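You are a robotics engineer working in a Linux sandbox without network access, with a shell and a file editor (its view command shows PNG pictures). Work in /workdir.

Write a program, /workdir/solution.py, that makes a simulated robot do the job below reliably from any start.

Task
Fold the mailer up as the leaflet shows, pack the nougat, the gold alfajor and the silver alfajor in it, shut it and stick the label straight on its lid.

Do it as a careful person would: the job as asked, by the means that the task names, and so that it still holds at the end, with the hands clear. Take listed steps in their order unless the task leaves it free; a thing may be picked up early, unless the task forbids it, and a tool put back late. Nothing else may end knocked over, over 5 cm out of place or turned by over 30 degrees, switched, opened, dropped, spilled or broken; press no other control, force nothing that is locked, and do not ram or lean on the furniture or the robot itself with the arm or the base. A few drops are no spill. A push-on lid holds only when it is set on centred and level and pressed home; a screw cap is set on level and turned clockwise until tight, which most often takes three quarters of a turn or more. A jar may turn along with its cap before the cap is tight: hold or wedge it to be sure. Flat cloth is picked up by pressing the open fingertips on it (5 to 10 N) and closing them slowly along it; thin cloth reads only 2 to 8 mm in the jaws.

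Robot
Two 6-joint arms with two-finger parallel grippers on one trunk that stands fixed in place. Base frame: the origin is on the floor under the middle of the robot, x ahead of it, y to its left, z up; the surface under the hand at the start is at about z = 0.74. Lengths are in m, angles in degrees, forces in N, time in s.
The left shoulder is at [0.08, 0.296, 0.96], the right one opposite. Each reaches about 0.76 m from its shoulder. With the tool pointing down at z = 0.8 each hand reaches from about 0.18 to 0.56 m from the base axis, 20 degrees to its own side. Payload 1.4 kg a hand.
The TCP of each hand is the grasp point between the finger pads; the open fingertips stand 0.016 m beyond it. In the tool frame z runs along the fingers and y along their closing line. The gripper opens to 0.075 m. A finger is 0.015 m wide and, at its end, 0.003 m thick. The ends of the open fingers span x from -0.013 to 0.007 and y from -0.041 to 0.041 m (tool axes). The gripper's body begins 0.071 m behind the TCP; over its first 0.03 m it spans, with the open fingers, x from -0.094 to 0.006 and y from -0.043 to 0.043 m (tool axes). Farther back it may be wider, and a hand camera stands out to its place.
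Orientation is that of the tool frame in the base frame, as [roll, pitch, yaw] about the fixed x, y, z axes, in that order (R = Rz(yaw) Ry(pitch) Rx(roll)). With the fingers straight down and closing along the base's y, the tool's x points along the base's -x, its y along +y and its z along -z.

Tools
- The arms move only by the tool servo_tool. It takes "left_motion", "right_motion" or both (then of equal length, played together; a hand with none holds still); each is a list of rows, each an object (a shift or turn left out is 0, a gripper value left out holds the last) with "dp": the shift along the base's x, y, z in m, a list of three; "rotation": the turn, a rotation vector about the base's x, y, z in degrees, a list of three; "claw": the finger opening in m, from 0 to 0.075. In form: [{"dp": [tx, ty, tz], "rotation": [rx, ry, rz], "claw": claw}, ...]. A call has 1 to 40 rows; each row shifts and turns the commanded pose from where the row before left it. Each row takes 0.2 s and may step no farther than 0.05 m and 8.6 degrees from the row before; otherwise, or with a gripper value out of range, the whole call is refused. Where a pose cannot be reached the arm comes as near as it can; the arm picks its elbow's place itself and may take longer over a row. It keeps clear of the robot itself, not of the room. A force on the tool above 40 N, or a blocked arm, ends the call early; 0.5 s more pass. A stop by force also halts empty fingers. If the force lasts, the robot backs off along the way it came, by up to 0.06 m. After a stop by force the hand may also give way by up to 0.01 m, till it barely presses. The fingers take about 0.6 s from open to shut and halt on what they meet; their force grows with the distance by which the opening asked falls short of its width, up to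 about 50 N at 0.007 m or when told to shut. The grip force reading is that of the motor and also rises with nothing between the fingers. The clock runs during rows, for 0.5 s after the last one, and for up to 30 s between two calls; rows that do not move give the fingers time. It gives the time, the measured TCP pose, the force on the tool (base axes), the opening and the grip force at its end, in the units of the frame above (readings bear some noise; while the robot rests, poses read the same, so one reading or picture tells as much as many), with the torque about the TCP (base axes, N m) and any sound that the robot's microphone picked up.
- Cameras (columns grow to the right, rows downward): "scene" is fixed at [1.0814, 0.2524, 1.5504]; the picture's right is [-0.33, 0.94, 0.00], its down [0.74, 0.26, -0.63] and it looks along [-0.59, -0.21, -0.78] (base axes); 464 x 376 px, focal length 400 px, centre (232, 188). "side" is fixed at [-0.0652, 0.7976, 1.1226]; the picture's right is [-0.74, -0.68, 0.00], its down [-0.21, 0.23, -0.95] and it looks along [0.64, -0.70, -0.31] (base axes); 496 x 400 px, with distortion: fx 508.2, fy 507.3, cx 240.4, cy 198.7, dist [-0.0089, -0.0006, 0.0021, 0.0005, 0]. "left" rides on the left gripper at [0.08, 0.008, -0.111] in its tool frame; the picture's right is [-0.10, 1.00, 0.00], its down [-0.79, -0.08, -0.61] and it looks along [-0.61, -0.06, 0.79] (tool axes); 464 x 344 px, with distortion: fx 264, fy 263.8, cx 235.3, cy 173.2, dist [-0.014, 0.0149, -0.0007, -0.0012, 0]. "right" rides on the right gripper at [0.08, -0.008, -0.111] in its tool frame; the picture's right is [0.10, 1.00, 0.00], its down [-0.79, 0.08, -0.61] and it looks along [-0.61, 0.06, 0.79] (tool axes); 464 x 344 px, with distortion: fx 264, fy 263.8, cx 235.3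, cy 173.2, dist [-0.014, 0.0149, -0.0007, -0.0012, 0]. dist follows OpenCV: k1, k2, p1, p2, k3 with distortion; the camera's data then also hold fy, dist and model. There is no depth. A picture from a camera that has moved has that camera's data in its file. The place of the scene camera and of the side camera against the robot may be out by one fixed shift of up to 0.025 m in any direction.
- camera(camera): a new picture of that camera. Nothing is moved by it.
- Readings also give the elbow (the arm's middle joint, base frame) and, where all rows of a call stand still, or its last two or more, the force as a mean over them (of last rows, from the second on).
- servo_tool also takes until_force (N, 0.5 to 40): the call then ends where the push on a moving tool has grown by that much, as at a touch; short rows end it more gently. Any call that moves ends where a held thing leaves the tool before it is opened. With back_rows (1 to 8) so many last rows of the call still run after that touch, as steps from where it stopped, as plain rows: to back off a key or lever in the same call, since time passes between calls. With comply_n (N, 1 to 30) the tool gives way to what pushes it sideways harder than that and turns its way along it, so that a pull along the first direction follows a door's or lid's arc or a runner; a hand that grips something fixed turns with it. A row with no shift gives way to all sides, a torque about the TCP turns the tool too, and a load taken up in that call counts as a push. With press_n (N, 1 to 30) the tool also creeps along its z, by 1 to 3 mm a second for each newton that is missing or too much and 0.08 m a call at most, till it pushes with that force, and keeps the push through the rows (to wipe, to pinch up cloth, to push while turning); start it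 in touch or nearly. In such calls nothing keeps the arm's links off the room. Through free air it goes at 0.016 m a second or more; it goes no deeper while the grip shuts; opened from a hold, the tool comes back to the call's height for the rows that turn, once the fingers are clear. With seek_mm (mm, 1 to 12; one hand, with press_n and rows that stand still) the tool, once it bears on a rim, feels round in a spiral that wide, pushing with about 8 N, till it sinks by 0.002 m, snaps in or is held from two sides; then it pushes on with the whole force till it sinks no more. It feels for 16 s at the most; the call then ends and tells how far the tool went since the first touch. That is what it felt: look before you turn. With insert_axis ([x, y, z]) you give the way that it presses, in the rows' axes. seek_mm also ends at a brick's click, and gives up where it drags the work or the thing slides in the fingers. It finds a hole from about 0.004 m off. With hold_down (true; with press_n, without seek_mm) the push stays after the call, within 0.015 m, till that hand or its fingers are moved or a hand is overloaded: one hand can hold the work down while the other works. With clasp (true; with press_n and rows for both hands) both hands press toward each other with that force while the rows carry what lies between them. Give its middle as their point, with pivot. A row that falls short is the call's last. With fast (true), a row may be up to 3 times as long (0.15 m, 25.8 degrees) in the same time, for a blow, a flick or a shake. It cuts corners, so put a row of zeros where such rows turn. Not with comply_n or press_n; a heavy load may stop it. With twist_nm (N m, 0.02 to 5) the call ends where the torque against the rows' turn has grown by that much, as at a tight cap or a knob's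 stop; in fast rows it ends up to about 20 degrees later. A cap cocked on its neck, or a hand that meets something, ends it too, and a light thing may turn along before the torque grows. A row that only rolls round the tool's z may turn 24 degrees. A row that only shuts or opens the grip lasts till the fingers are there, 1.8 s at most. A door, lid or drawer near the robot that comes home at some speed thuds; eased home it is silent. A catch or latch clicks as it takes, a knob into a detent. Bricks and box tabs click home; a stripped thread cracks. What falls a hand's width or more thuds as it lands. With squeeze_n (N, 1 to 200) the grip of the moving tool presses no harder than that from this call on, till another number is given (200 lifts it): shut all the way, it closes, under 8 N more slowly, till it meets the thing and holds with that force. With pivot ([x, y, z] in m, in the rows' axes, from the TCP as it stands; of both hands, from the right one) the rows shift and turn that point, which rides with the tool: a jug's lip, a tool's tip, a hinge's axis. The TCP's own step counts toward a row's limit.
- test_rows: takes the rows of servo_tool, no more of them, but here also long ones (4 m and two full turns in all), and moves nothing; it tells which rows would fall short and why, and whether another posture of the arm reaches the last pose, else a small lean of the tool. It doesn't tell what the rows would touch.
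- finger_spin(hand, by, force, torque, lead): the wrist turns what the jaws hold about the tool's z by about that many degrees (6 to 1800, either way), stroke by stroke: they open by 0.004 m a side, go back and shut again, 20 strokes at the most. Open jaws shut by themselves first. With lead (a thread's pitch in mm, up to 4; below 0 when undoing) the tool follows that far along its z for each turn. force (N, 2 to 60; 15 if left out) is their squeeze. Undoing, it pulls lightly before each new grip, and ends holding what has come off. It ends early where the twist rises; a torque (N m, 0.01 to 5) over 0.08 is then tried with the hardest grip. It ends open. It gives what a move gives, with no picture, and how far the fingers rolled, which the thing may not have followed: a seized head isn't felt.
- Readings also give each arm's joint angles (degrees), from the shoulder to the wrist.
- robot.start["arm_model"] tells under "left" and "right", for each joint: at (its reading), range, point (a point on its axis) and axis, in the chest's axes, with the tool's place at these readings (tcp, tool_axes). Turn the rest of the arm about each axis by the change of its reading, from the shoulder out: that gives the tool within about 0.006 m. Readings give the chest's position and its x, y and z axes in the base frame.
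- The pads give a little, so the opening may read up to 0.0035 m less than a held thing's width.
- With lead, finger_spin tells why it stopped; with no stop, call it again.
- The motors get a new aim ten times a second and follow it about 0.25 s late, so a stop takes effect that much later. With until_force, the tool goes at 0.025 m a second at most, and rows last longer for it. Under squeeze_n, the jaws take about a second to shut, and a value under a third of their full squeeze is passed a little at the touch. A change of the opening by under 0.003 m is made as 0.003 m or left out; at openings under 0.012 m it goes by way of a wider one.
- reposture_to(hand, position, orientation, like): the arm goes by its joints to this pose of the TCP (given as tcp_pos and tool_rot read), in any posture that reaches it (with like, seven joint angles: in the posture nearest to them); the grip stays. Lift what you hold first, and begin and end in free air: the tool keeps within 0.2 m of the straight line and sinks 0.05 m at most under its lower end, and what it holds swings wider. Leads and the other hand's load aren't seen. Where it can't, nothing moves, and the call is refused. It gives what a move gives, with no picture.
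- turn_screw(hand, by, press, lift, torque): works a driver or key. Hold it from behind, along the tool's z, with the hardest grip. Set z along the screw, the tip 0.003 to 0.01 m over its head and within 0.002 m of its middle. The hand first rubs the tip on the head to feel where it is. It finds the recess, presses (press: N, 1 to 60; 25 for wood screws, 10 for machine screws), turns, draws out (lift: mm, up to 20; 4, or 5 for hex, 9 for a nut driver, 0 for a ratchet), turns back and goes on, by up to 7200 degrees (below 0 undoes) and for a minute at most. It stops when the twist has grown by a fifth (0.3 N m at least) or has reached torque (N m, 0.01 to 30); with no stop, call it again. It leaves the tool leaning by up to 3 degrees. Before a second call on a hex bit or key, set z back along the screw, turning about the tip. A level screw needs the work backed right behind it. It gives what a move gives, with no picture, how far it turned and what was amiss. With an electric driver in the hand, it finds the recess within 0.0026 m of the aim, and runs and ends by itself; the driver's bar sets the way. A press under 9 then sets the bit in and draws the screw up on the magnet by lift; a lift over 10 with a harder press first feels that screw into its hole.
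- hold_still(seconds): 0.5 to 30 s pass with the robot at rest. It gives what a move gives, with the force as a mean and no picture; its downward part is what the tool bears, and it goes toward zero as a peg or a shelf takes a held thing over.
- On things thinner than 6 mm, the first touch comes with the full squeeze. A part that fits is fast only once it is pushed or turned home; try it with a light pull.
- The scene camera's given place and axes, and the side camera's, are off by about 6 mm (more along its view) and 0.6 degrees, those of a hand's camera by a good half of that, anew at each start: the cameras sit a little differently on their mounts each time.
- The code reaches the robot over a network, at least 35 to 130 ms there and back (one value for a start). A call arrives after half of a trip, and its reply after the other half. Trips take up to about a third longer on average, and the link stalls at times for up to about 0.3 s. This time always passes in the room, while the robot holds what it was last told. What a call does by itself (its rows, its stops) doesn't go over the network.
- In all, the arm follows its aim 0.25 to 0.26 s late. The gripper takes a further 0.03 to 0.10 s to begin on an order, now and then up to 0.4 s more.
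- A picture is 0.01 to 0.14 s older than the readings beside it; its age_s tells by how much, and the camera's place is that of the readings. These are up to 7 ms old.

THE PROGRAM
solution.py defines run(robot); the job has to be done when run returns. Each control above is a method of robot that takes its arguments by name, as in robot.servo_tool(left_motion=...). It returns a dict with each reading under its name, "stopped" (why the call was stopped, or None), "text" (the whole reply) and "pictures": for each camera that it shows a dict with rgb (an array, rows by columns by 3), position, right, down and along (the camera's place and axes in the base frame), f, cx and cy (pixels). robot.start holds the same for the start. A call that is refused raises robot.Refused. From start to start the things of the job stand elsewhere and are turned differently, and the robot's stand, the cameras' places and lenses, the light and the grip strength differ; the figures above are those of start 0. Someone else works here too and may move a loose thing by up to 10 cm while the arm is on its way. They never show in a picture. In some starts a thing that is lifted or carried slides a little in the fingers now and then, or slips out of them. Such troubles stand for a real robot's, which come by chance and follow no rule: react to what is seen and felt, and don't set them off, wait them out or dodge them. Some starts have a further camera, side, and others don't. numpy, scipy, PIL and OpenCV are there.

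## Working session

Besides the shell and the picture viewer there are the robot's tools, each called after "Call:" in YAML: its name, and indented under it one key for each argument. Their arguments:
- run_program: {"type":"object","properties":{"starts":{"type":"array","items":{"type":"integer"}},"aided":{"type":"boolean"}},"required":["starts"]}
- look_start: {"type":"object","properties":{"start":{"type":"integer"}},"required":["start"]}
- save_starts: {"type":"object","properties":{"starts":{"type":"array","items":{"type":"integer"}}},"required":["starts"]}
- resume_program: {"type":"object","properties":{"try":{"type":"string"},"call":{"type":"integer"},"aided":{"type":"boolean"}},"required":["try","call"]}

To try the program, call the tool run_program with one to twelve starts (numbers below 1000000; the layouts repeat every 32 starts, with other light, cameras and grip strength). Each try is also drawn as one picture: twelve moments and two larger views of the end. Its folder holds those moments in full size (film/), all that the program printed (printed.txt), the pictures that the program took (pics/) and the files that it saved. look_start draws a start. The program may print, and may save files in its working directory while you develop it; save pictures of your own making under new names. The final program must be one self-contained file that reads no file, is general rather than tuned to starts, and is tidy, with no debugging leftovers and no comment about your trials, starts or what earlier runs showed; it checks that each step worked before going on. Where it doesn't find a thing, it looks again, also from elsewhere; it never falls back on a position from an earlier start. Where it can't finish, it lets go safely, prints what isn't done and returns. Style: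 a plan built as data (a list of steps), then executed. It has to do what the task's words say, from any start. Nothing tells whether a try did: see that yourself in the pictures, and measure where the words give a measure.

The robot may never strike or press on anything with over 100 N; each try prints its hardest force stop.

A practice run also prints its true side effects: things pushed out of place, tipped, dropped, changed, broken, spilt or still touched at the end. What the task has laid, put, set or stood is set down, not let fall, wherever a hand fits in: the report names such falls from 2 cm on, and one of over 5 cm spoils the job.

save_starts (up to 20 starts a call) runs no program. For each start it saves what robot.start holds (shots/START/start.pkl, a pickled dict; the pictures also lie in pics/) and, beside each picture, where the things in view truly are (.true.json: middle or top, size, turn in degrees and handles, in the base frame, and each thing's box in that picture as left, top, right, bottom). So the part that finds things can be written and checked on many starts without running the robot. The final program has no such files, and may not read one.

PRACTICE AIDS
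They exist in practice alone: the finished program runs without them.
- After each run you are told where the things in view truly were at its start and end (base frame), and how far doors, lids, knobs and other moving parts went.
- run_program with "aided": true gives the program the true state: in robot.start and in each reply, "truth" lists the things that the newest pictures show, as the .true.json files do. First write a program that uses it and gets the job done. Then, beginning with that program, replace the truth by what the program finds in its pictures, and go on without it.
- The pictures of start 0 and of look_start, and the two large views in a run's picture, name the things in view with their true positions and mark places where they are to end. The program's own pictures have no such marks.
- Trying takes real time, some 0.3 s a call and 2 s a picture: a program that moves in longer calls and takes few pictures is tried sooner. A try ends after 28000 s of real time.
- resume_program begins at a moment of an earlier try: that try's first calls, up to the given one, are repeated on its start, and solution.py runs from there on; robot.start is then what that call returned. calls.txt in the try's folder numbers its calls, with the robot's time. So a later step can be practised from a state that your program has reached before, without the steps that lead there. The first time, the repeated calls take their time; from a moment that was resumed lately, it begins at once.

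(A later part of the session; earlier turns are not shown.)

```bash
cd /workdir; cat src/h_fold.py
```

```text
# ---------------------------------------------------------------- holding the mailer

NO_FORCE = np.zeros(3)


def tool_at(point, axes, spot):
    """The pose that puts a spot of the tool at a point."""
    return pose(point - turned(axes, spot), axes)


def section(height):
    """The corners of the shut fingers' cross section at that height over their tips."""
    heights, *sizes = np.array(FINGER_SECTIONS)[::-1].T
    back, front, thick = (np.interp(TIP - height, heights, size) for size in sizes)
    return np.array(box_corners((back, front), (-thick, thick), (TIP - height,)))


def foremost(axes, direction, corners=section(0)):
    """The spot of the shut fingertips that stands out most in a direction."""
    reach = turned(np.swapaxes(axes, -1, -2), direction) @ corners.T
    weight = np.exp((reach - reach.max(-1, keepdims=True)) / 0.0005)
    return weight @ corners / weight.sum(-1, keepdims=True)


def on_panel(mailer, panel, u, v, w=0.0):
    return apply(mailer.poses()[INDEX[panel]], np.stack(np.broadcast_arrays(u, v, w), -1))


def scaled(amount, direction):
    return np.asarray(amount)[..., None] * direction


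def stop_of(script, phase, hand):
    return next(moment.stops[hand] for moment in reversed(script) if moment.phase == phase and hand in moment.stops)


class Press:
    """Holds a flat panel down with the shut fingertips."""

    def __init__(self, panel, us, vs):
        self.panel, self.us, self.vs = panel, us, vs

    def ranges(self, hand):
        return {"hold u": self.us, "hold v": self.vs, "hold heading": (-140, 140), "hold pitch": (-10, 10, 50), "hold roll": (-35, 0, 35)}

    def script(self, job, p, hand):
        """Where the hand starts, and the moments up to the hold."""
        mailer = job.mailer
        axes = facing(yaw_of(mailer.frame) + p["hold heading"], p["hold pitch"], p["hold roll"])
        point = on_panel(mailer, self.panel, p["hold u"], p["hold v"], CARD / 2)
        down = Stop(tool_at(point, axes, foremost(axes, -EZ)), 0.0, -10 * EZ)
        return down.but(EZ * 0.04, force=NO_FORCE), [Moment("hold", mailer, {hand: down})]

    def take(self, job, script, hand):
        down = stop_of(script, "hold", hand)
        job.rig.move({hand: down.but(EZ * 0.006, force=NO_FORCE)}, 0.08)
        job.rig.move({hand: [down.but(force=NO_FORCE), down]}, 0.03)

    def leave(self, job, script, hand):
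        down = stop_of(script, "hold", hand).but(force=NO_FORCE)
        job.rig.move({hand: [down, down.but(EZ * 0.01), down.but(EZ * 0.04)]}, 0.08)


def bumping(job, outline, places, room):
    """The cost of sliding an outline of the mailer straight to each of these places (x, y, yaw), past the things on the table."""
    now = vec(*job.mailer.frame[:2, 3], yaw_of(job.mailer.frame))
    frames = lying(*np.moveaxis(now + np.multiply.outer((0, 0.3, 0.6, 1), places - now), -1, 0))
    posts = {name: (frame, halves + EZ * (name in job.things)) for name, (frame, halves) in job.solids(job.packed).items()}
    clear = distances(outline @ np.swapaxes(frames[..., :3, :3], -1, -2) + frames[..., None, :3, 3], posts).min(-2)
    return ((np.maximum(np.minimum(clear[0], room) - clear[1:], 0) / 0.007) ** 2 + (np.maximum(np.minimum(clear[0], 0.006) - clear[1:], 0) / 0.002) ** 2).sum((0, 2))


def overhanging(job, places):
    """The cost of the mailer's base being near the table's edges at each of these places."""
    frames = lying(*places.T)[:, None]
    corners = turned(frames[..., :3, :3], OUTLINES[0]) + frames[..., :3, 3]
    return (np.maximum(0.022 - job.inside(corners).min(1), 0) / 0.006) ** 2


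class Slide(Action):
    """Drags the blank under the open fingertips to where both hands can fold it. The fingertips slip, so it follows only in part."""

    tries, PRESS, FOLLOWS = 7, 6.0, vec(0.6, 0.6, 1, 1, 1, 0.42)
    PLACES = np.array(list(itertools.product(np.arange(0.35, 0.445, 0.01), np.arange(0.04, 0.235, 0.015), range(-12, 13, 4))))

    def __init__(self, slack=0.5):
        self.slack, self.strokes = slack, 0

    def costs(self, job, places):
        x, y, yaw = places.T
        handy = ((x - 0.393) / 0.025) ** 2 + (np.maximum(0.165 - y + 0.002 * yaw, 0) / 0.04) ** 2 + (np.maximum(y - 0.19, 0) / 0.03) ** 2 + (yaw / 8) ** 2
        return handy + overhanging(job, places) + bumping(job, EDGE_POINT[::6], places, 0.02)

    def done(self, job):
        costs = self.costs(job, np.vstack([(*job.mailer.frame[:2, 3], yaw_of(job.mailer.frame)), self.PLACES]))
        self.goal = lying(*self.PLACES[costs[1:].argmin()])
        trace("slide", costs[0].round(1), costs[1:].min().round(1), self.PLACES[costs[1:].argmin()])  #dev
        return costs[0] < costs.min() + self.slack + 0.1 * self.strokes ** 2

    def ways(self, job):
        return [(hand,) for hand in hands_for(job, None)]

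    def ranges(self, job, hand):
        return {"heading": (-130, 130), "pitch": (0, 10, 45), "u": (-0.01, 0.02, 0.035)}

    def script(self, job, p, hand):
        mailer = job.mailer
        stroke = gap(mailer.frame, self.goal) / self.FOLLOWS
        stroke = np.r_[stroke[:3] * min(1, 0.16 / max(np.linalg.norm(stroke[:3]), 0.01)), np.clip(stroke[3:], -0.8, 0.8)]
        moved, slip = Mailer(nudge(mailer.frame, stroke * self.FOLLOWS), mailer.angles), (stroke * (1 - self.FOLLOWS))[:3]
        axes, point, spot = facing(yaw_of(mailer.frame) + p["heading"], p["pitch"]), on_panel(mailer, "base", p["u"], 0, CARD / 2) - slip / 2, vec(0.007, 0, TIP)
        down = Stop(tool_at(point, axes, spot), 0.07, -self.PRESS * EZ, spot=spot)
        pulling = down.but(force=self.PRESS * (0.45 * stroke[:3] / max(np.linalg.norm(stroke[:3]), 0.02) - EZ))
        light, there = down.but(force=NO_FORCE), pulling.but(tool=tool_at(point + stroke[:3], rot_exp(stroke[3:]) @ axes, spot))
        before = [("start", light.but(EZ * 0.04)), ("down", light.but(EZ * 0.005)), ("press", light), ("press", down), ("drag", pulling)]
        after = [("drag", there), ("up", there.but(force=NO_FORCE)), ("up", there.but(EZ * 0.07, force=NO_FORCE))]
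        return [Moment(phase, shape, {hand: stop}) for shape, stops in ((mailer, before), (moved, after)) for phase, stop in stops]

    def run(self, job, script, hand):
        job.play(script, "down", 0.08)
        job.play(script, "press", 0.03)
        job.play(script, "drag", 0.03)
        job.play(script, "up", 0.08)
        job.mailer, self.strokes = script[-1].mailer, self.strokes + 1
        job.look(shift=0.025, turn=6, reach=40)


# ---------------------------------------------------------------- folding

FULL_FOLD = 141.0
DWELL = 7.0


def set_after(peak):
    """The angle that a crease keeps after it was held at the peak."""
    return 0.63 * (peak - 10)


def outward(panel):
    return np.array(PANELS[panel][2] + (0,), float)


def hands_for(job, names, panel="base"):
    """The named hands, or both, with the one nearer to the panel first."""
    hands, middle = job.rig.hands, on_panel(job.mailer, panel, *OUTLINES[INDEX[panel]].mean(0))
    return [hands[name] for name in names.split()] if names else sorted(hands.values(), key=lambda hand: -hand.side * middle[1])


def crease_heading(panel, flip):
    """The heading along a crease of the flat blank, with the panel on the hand's left (flip 1) or right."""
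    out = outward(panel)
    return wrap(math.degrees(math.atan2(out[1], out[0])) - 90 * flip)


def flips(job, hand, panel):
    """The flips that the hand's wrist can turn to, the easier one first."""
    turn = {flip: abs(wrap(yaw_of(job.mailer.frame) + crease_heading(panel, flip) - bearing(hand, job.mailer.frame[:3, 3]))) for flip in (1, -1)}
    return sorted((flip for flip in turn if turn[flip] < 130), key=turn.get)


def length_of(panel):
    """How far a panel reaches from its crease, without its tabs."""
    return (OUTLINES[INDEX[panel]] - CREASE_POINT[INDEX[panel]]).dot(outward(panel)).max() - 0.004 * panel.endswith("inner")


class Pry(Action):
    """Raises a panel off the table with one hand: a fingertip presses at the crease,
    the other finger's pad grips the panel's edge, and the hand rolls over. Part of the bend stays."""

    SQUEEZE, PRESS, tries = 7.0, 12.0, 8

    def __init__(self, panel, along, rolls, enough):
        self.panel, self.along, self.rolls, self.enough = panel, along, rolls, enough
        self.slips = self.strokes = 0

    def done(self, job):
        return job.mailer[self.panel] > self.enough - 3 * max(self.strokes - 2, 0)

    def ways(self, job):
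        return [(hand, flip, roll) for roll in self.rolls for hand in hands_for(job, None, self.panel) for flip in flips(job, hand, self.panel)]

    def ranges(self, job, *way):
        return {"side": (-1, 1), "along": self.along, "pitch": (-12, 2, 14), "end pitch": (-25, 2, 40)}

    def script(self, job, p, hand, flip, roll):
        mailer, out, i = job.mailer, outward(self.panel), INDEX[self.panel]
        frame, begin = mailer.frame[:3, :3], max(mailer[self.panel], 0)
        reach = length_of(self.panel) * math.cos(math.radians(begin))
        opening = min(0.075, reach + 0.013)
        spare = float(np.clip(opening - reach, 0.0045, 0.007))
        tilt = math.degrees(CARD / opening) + (1.2, 2.0, 0.6)[self.slips % 3] if begin < 5 else 0.0
        along = p["along"] * (np.sign(p["side"]) if self.panel == "front" else 1)
        pivot = apply(mailer.frame, CREASE_POINT[i] + scaled(along, np.abs(np.cross(out, EZ))) + out * (reach + spare - opening) + EZ * CARD / 2)

        def stop(angle, claw):
            pitch = p["pitch"] + (p["end pitch"] - p["pitch"]) * max(0.0, angle - 12) / (roll - 12)
            axes = frame @ rot(CREASE_AXIS[i], angle - tilt) @ facing(crease_heading(self.panel, flip), pitch)
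            tip = np.stack(np.broadcast_arrays(np.clip(pitch * 0.002, -0.007, 0.007), -flip * claw / 2, TIP), -1)
            return Stop(tool_at(pivot, axes, tip), claw, -self.PRESS * EZ, ("all", "table"), tip)

        down, left = stop(0, opening), mailer.folded({self.panel: set_after(begin + roll)})
        off = stop(roll, opening).but(force=NO_FORCE)
        wide = stop(0, min(0.075, opening + 0.014 * (begin > 12))).but(force=NO_FORCE)
        return [Moment("start", mailer, {hand: wide.but(EZ * 0.045, touch=(self.panel,))}), Moment("near", mailer, {hand: wide.but(EZ * 0.007)}),
                Moment("press", mailer, {hand: down.but(force=NO_FORCE)}), Moment("press", mailer, {hand: down}),
                *(Moment("roll", mailer.folded({self.panel: begin + angle}), {hand: stop(angle, opening - spare - 0.002)}) for angle in np.linspace(0, roll, 6)[1:]),
                Moment("leave", left, {hand: off}), Moment("leave", left, {hand: off.but(EZ * 0.012)}),
                *(Moment("leave", left, {hand: stop(angle, opening).but(EZ * up, force=NO_FORCE)}) for angle, up in ((roll / 2, 0.05), (0, 0.075)))]

    def run(self, job, script, hand, flip, roll):
        rig = job.rig
        opening = stop_of(script, "press", hand).claw
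        empty = min(opening, length_of(self.panel) * math.cos(math.radians(job.mailer[self.panel])) + 0.011) - 0.021
        job.play(script, "near", 0.08)
        rig.settle([hand], 0.001, 2)
        job.play(script, "press", 0.03)
        rig.grip(hand, empty, squeeze_n=self.SQUEEZE)
        trace("  opening", hand.opening, opening)  #dev
        self.slips += 1
        steep = job.mailer[self.panel] > 18
        if steep or hand.opening > empty + 0.003:
            job.play(script, "roll", 0.08, jaws=False)
            if steep or hand.opening > empty + 0.003:
                rig.wait(4.0)
                job.mailer, self.slips, self.strokes = script[-1].mailer, self.slips - 1, self.strokes + 1
            trace("  opening", hand.opening)  #dev
            rig.grip(hand, opening, squeeze_n=200)
            job.play(script, "leave", 0.1)
        else:
            rig.move({hand: [hand.held().but(force=NO_FORCE), script[0].stops[hand]]}, 0.08, squeeze_n=200)
        job.look({self.panel: range(0, 66, 8)}, shift=0.01)


def pinching(shape, panel, u, v, aim, flip):
    """The tool's pose with the fingers on either face of a panel. Their tips are at (u, v) of the blank, and they point along aim in it."""
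    axes = rot(EZ, aim) @ np.array([flip * EY, flip * EZ, EX]).T
    return shape.poses()[INDEX[panel]] @ tool_at(np.stack(np.broadcast_arrays(u, v, 0.0), -1), axes, EZ * TIP)


def shapes_between(one, other, step=22.0):
    count = max(1, math.ceil(np.abs(other.angles - one.angles).sum() / step))
    return [Mailer(one.frame, one.angles + (other.angles - one.angles) * k / count) for k in range(1, count + 1)]


class Carry(Action):
    """Pinches a raised panel and carries it round until the creases have the angles of the peak, then eases it back.
    The other hand holds the mailer, or else this one presses it down."""

    MARGIN, tries = 0.009, 3

    def __init__(self, panel, hand, spot, aims, lags, peak, enough, holds=None, keep=False):
        self.panel, self.hand, self.spot, self.aims, self.lags, self.keep = panel, hand, spot, aims, lags, keep
        self.peak, self.holds, self.enough, self.crease, self.caught = peak, holds, enough, next(iter(peak)), False

    def done(self, job):
        return self.caught and job.mailer[self.crease] > self.enough

    def ways(self, job):
        return [(hand, flip, lag) for lag in self.lags for hand in hands_for(job, self.hand, self.panel) for flip in (1, -1)]

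    def ranges(self, job, hand, flip, lag):
        return {"u": self.spot[0], "v": self.spot[1], "aim": self.aims, **(self.holds.ranges(job.other(hand)) if self.holds else {})}

    def rest(self, mailer):
        return mailer.folded({name: max(set_after(angle), mailer[name]) for name, angle in self.peak.items()})

    def script(self, job, p, hand, flip, lag):
        mailer, rest, i = job.mailer, self.rest(job.mailer), INDEX[self.panel]
        taken, peak = mailer.folded({self.panel: mailer[self.panel] + lag}), mailer.folded(self.peak)
        radius = (np.stack(np.broadcast_arrays(p["u"], p["v"], 0.0), -1) - CREASE_POINT[i]) @ outward(self.panel)
        force = NO_FORCE if self.holds else -6 * EZ
        hinge = INDEX[self.crease]
        anchor, axis = apply(mailer.poses()[hinge], CREASE_POINT[hinge]), mailer.poses()[hinge, :3, :3] @ CREASE_AXIS[hinge]

        def grip(shape):
            tool = pinching(shape, self.panel, p["u"], p["v"], p["aim"], flip)
            foot = anchor + scaled((tool[..., :3, 3] - anchor) @ axis, axis)
            return Stop(tool, 0.0, force, (self.panel,), turned(np.swapaxes(tool[..., :3, :3], -1, -2), foot - tool[..., :3, 3]))

        near, far = radius * math.sin(math.radians(lag)), length_of(self.panel) * math.sin(math.radians(lag))
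        around = grip(taken).but(scaled((near + far) / -2, taken.poses()[i, :3, 2]), claw=far - near + 2 * self.MARGIN + CARD, force=NO_FORCE)
        loose = grip(rest).but(claw=2 * self.MARGIN, force=NO_FORCE)

        def clear(stop, shape):
            """Off the panel: beyond its edge, or else back along the fingers."""
            return stop.but(scaled(length_of(self.panel) - radius + 0.02, shape.poses()[i, :3, :3] @ outward(self.panel))) if self.lags[0] else stop.back(0.045)

        start, hold = {hand: clear(around, taken)}, []
        if self.holds:
            start[job.other(hand)], hold = self.holds.script(job, p, job.other(hand))
        there = [Moment("start", mailer, start), *hold, Moment("around", mailer, {hand: around}),
                 Moment("shut", taken, {hand: grip(taken).but(force=NO_FORCE)}), Moment("fold", taken, {hand: grip(taken)}),
                 *(Moment("fold", shape, {hand: grip(shape)}) for shape in shapes_between(taken, peak))]
        if self.keep:
            return there + [Moment("keep", peak, {hand: grip(peak).but(force=-10 * EZ)})]
        return there + [*(Moment("ease", shape, {hand: grip(shape)}) for shape in shapes_between(peak, rest, 35)),
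                        Moment("ease", rest, {hand: loose.but(claw=0.0)}), Moment("leave", rest, {hand: loose}), Moment("leave", rest, {hand: clear(loose, rest)})]

    def run(self, job, script, hand, flip, lag):
        rig = job.rig
        if self.holds:
            self.holds.take(job, script, job.other(hand))
        job.play(script, "around", 0.06)
        job.play(script, "shut", 0.02)
        rig.grip(hand, 0.0)
        trace("  opening", hand.opening)  #dev
        self.caught = 0.001 < hand.opening < 0.005
        if not self.caught:
            rig.move({hand: [stop_of(script, "around", hand), script[0].stops[hand]]}, 0.08)
        elif self.keep:
            job.play(script, "fold", 0.08)
            job.play(script, "keep", 0.05)
            job.kept.append(hand)
        else:
            job.play(script, "fold", 0.08)
            rig.wait(DWELL)
            show_move(job, "dwell", [hand])  #dev
            job.play(script, "ease", 0.1)
            rig.grip(hand, 2 * self.MARGIN)
            job.play(script, "leave", 0.08)
        if self.caught:
            job.mailer = script[-1].mailer
        if self.holds:
            self.holds.leave(job, script, job.other(hand))
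        job.look({name: () if self.caught else range(0, 100, 10) for name in self.peak}, shift=0.015, turn=4, reach=32)


class Roll(Action):
    """Rolls a side strip over the ears. The hand that keeps hold tips the mailer so that a fingertip gets under the strip.
    With the jaws open, one tip then backs the outer wall and the other takes the inner wall round. The jaws bring the tabs
    over their slots, and the gripper's body presses on the wall till they click home."""

    tries = 3

    def __init__(self, side):
        self.side, self.s, self.clicked = side, SIDES[side], False
        self.parts = tuple(f"{side} {part}" for part in ("outer", "top", "inner", "front ear", "back ear"))

    def done(self, job):
        return self.clicked

    def ways(self, job):
        return [(job.rig.hands[self.side], tilt) for tilt in ((22, 30, 14) if job.mailer[self.parts[0]] < 30 else (0,))]

    def ranges(self, job, hand, tilt):
        return {"low u": (-0.012, 0.01, 0.025), "u": (0.025, 0.03, 0.032), "low pitch": (0, 25, 50), "pitch": (42, 45, 47),
                "low roll": (35, 48, 60), "roll": (30, 45, 50)}

    def script(self, job, p, hand, tilt):
        mailer, s, keeper = job.mailer, self.s, job.other(hand)
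        outer, top, inner, *ears = self.parts
        opposite = keeper.name + " outer"

        def section_of(shape, panel, v, w):
            """A point of the strip: how far inside the outer wall's crease, and how high."""
            _, v, z = apply(inv(mailer.frame), shape.point(panel, 0, s * v, w))
            return vec(HALF_WIDTH - s * v, z)

        def stop(backing, folding, force=(0, 0), low=""):
            """From the places of both fingertips, in the same terms."""
            (a, z), (across, up) = np.moveaxis((backing + folding) / 2, -1, 0), np.moveaxis(folding - backing, -1, 0)
            axes = rot(EX, -s * np.degrees(np.arctan2(up, across))) @ facing(0, p[low + "pitch"])
            point = np.stack(np.broadcast_arrays(p[low + "u"], s * (HALF_WIDTH - a), z), -1)
            return Stop(mailer.frame @ tool_at(point, axes, vec(0.004, 0, TIP)), np.hypot(across, up),
                        mailer.frame[:3, :3] @ vec(0, -s * force[0], force[1]), self.parts)

        def shape(wall, fold=0):
            return mailer.folded({outer: wall, top: max(mailer[top], min(fold, 90)), inner: max(mailer[inner], fold - 90),
                                  **{ear: max(mailer[ear], wall) for ear in ears}})

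        def slant(degrees):
            return np.stack([np.cos(np.radians(degrees)), np.sin(np.radians(degrees))], -1)

        def tipped(phase, wall, angle, v, w):
            """The mailer tipped about its opposite crease, with the shut fingers beside a point of the strip."""
            motion = turn_about(apply(mailer.frame, CREASE_POINT[INDEX[opposite]]), mailer.frame[:3, 0], s * angle)
            state = shape(wall).folded({opposite: max(mailer[opposite], angle)}).moved(motion)
            tip = section_of(state, inner, v, w)
            return Moment(phase, state, {hand: stop(tip - 0.002 * slant(p["low roll"]), tip, low="low "), keeper: keeper.held().carried(motion)})

        def over(phase, fold, v, share, clear, force):
            """The folding tip on the inner wall, and the backing tip that far from the outer wall."""
            state, way = shape(90, fold), slant(p["roll"] * share)
            tip = section_of(state, inner, v, -0.0015)
            return Moment(phase, state, {hand: stop(tip - way * (tip[0] + clear) / way[..., :1], tip, force * slant(-fold))})

        begin = max(mailer[outer], 0)
        beside = tipped("tip", begin, tilt, 0.255, -0.015)
        upright, locked = shape(88), shape(90, 180).folded({"front": 90})
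        tip = section_of(upright, inner, 0.205, -0.0015)
        shut = stop(vec(-0.0015, 0.034), vec(0.0083, 0.034)).but(claw=0.0)
        return [Moment("start", mailer, {hand: beside.stops[hand].but(touch=())}), beside, tipped("under", begin, tilt, 0.205, -0.022),
                tipped("under", begin, tilt, 0.198, -0.006), tipped("lift", max(begin, 25), tilt / 2, 0.2, -0.005),
                tipped("lift", max(begin, 55), 0, 0.203, -0.004), Moment("push", upright, {hand: stop(tip - 0.05 * slant(p["roll"]), tip, (2, 0))}),
                over("roll", 45, 0.205, 0.85, 0.016, 3.5), over("roll", 90, 0.21, 0.5, 0.012, 3.5), over("roll", 115, 0.213, 0.3, 0.008, 3.0),
                over("roll", 140, 0.208, 0.1, 0.004, 2.0), over("close", 158, 0.199, 0, 0.002, 1.0), over("close", 178, 0.187, 0, 0.0015, 0),
                Moment("shut", locked, {hand: shut.but(EZ * 0.022)}), Moment("down", locked, {hand: shut}),
                Moment("leave", locked, {hand: shut.but(claw=0.026)}), Moment("leave", locked, {hand: shut.but(EZ * 0.055, claw=0.026)})]

    def run(self, job, script, hand, tilt):
        rig, clicks = job.rig, job.rig.clicks
        for phases, again in (("tip under lift", "lift"), ("push roll", "roll")):
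            if not job.play(script, phases, 0.06):
                job.play(script, again, 0.06)
        save(job, "r" + self.side[0])  #dev
        presses = 0
        for _ in range(20):
            job.play(script, "close shut", 0.02, squeeze_n=10)
            rig.grip(hand, 0.0, squeeze_n=4)
            show_move(job, "sq %.4f %.0f" % (hand.opening, hand.squeeze), [hand])  #dev
            if 0.007 < hand.opening < 0.0108 and hand.squeeze < 15:
                self.press_home(job, hand, stop_of(script, "down", hand).but(-EZ * 0.012, spot=(0.006, 0, -0.071)), clicks)
                presses += 1
            rig.insist({hand: Stop(hand.goal)}, 0.04, jaws=False)
            if hand.opening < 0.007 or presses > 4 or presses and rig.clicks > clicks:
                break
            rig.insist({hand: stop_of(script, "roll", hand)}, 0.04)
        self.clicked = rig.clicks > clicks
        rig.grip(hand, 0.026, squeeze_n=200)
        job.play(script, "leave", 0.08)
        job.mailer = script[-1].mailer if self.clicked else job.mailer.folded(dict.fromkeys(self.parts[:3], 45))
        job.look({} if self.clicked else dict.fromkeys(self.parts[:3], range(0, 95, 15)), shift=0.01, turn=3, reach=24)

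    def press_home(self, job, hand, down, clicks):
        """The ears give way only slowly, so the push is kept up till the click and for a while after it."""
        rig = job.rig
        for force in (24, 22, 19):
            if rig.move({hand: down.but(force=-force * EZ)}, 0.04, jaws=False):
                break
        for seconds in range(3, 33, 3):
            rig.wait(3.0)
            show_move(job, "press %.0f %s" % (hand.squeeze, hand.wrench[:3]), [hand])  #dev
            if rig.clicks > clicks:
                rig.wait(min(8.0 + 2 * seconds, 30.0))
                show_move(job, "home", [hand])  #dev
                return


class Hold(Action):
    """One hand keeps the side strip pressed down, if that still lies flat."""

    def __init__(self, side, press):
        self.side, self.press = side, press

    def done(self, job):
        return job.rig.hands[self.side] in job.kept or job.mailer[self.side + " outer"] > 10

    def ways(self, job):
        return [(job.rig.hands[self.side],)]

    def ranges(self, job, hand):
        return self.press.ranges(hand)

    def script(self, job, p, hand):
        start, hold = self.press.script(job, p, hand)
        return [Moment("start", job.mailer, {hand: start}), *hold, Moment("later", job.mailer.folded({"back": 90}), hold[-1].stops)]

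    def run(self, job, script, hand):
        self.press.take(job, script, hand)
        job.kept.append(hand)


class Release(Action):
    """The named hands let go of the mailer."""

    def __init__(self, names="right left"):
        self.names = names

    def done(self, job):
        return not set(hands_for(job, self.names)) & set(job.kept)

    def perform(self, job):
        hand, rig = next(hand for hand in hands_for(job, self.names) if hand in job.kept), job.rig
        job.kept.remove(hand)
        rig.move({hand: Stop(hand.goal)}, 0.05)
        rig.grip(hand, hand.opening + 0.016, squeeze_n=200)
        rig.move({hand: Stop(hand.goal).but(EZ * 0.06)}, 0.08)
        show_move(job, "release", [hand])  #dev
        job.look({"back": range(50, 95, 8)})


class Keep(Action):
    """One hand pinches a finished side wall and keeps the mailer pressed down, clear of the folds that are to come."""

    def __init__(self, names="right left", us=(-0.025, -0.005, 0.015), pitches=(10, 30, 50), later=()):
        self.names, self.us, self.pitches, self.later = names, us, pitches, later

    def done(self, job):
        return bool(job.kept)

    def ways(self, job):
        return [(hand,) for hand in hands_for(job, self.names)]

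    def ranges(self, job, hand):
        return {"u": self.us, "pitch": self.pitches}

    def script(self, job, p, hand):
        frame, axes = job.mailer.frame, facing(0, p["pitch"])
        point = np.stack(np.broadcast_arrays(p["u"], hand.side * (HALF_WIDTH - 0.0034), 0.042), -1)
        foot = turned(np.swapaxes(axes, -1, -2), -0.042 * EZ) + EZ * TIP
        around = Stop(frame @ tool_at(point, axes, EZ * TIP), 0.03, touch=Roll(hand.name).parts, spot=foot)
        keeping = {hand: around.but(claw=0.009, force=-10 * EZ)}
        return [Moment("start", job.mailer, {hand: around.but(EZ * 0.055)}), Moment("around", job.mailer, {hand: around}),
                Moment("keep", job.mailer, keeping), *(Moment("later", job.mailer.folded(folds), keeping) for folds in self.later)]

    def run(self, job, script, hand):
        job.play(script, "around", 0.08)
        job.rig.grip(hand, 0.0, squeeze_n=13)
        job.play(script, "keep", 0.05, jaws=False)
        trace("  keep", hand.opening, hand.squeeze)  #dev
        job.kept.append(hand)


class Shift(Action):
    """The hand that keeps hold takes the mailer as near to a liked place (x, y, yaw) as the table's edges and the things on it allow.
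    Wanted is a thing and a side: that arm's way to it is left free."""

    tries = 2
    PLACES = np.array(list(itertools.product(np.arange(0.37, 0.455, 0.01), np.arange(-0.03, 0.195, 0.01), range(-10, 5, 3))))

    def __init__(self, liked=(0.425, 0.01, -4), wanted=(None, None), slack=1.0):
        self.liked, self.wanted, self.slack = liked, wanted, slack

    def costs(self, job, places):
        (name, side), frames, panels = self.wanted, lying(*places.T), Mailer(np.eye(4), job.mailer.angles).poses()[EDGE_OWNER]
        outline = (turned(panels[:, :3, :3], EDGE_POINT) + panels[:, :3, 3])[::6]
        # A label near the robot can be gripped only from the side, and laying it so takes more room.
        liked = self.liked + EX * 0.8 * max(0.4 - job.label[0, 3], 0)
        cost = (((places - liked) / (0.02, 0.025, 5)) ** 2).sum(1) + overhanging(job, places) + bumping(job, outline[outline[:, 2] < 0.03], places, 0.035)
        if name in job.things:
            way = np.linspace(job.things[name].frame[:3, 3], job.rig.hands[side].chain.points[0], 30)[:18]
            clear = cKDTree(outline[:, :2]).query(((way - frames[:, None, :3, 3]) @ frames[:, :3, :3])[..., :2])[0].min(1)
            cost += (np.maximum(0.08 - clear, 0) / 0.015) ** 2
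        return cost

    def gain(self, job):
        """Chooses the goal, and tells how much better it is than the present place."""
        costs = self.costs(job, np.vstack([(*job.mailer.frame[:2, 3], yaw_of(job.mailer.frame)), self.PLACES]))
        self.goal = lying(*self.PLACES[costs[1:].argmin()])
        trace("shift", costs[0].round(1), costs[1:].min().round(1), self.PLACES[costs[1:].argmin()])  #dev
        return costs[0] - costs.min()

    def done(self, job):
        return self.gain(job) < self.slack

    def perform(self, job):
        hand, motion = job.kept[0], self.goal @ inv(job.mailer.frame)
        held, before = hand.held(), hand.tool()
        light = held.but(force=NO_FORCE)
        job.rig.move({hand: [light, light.but(EZ * 0.003), light.carried(motion).but(EZ * 0.003), light.carried(motion), held.carried(motion)]}, 0.08, jaws=False)
        job.follow(hand.tool() @ inv(before))
        job.look(shift=0.015, turn=4, reach=32)


class Move(Action):
    """Takes hold of the box, shifts it and lets go, if its place is much worse than it could be."""

    tries = 2

    def __init__(self, shift):
        self.shift = shift

    def done(self, job):
        return self.shift.gain(job) < 7

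    def perform(self, job):
        for step in (Keep(), self.shift, Release()):
            execute(job, step)
```

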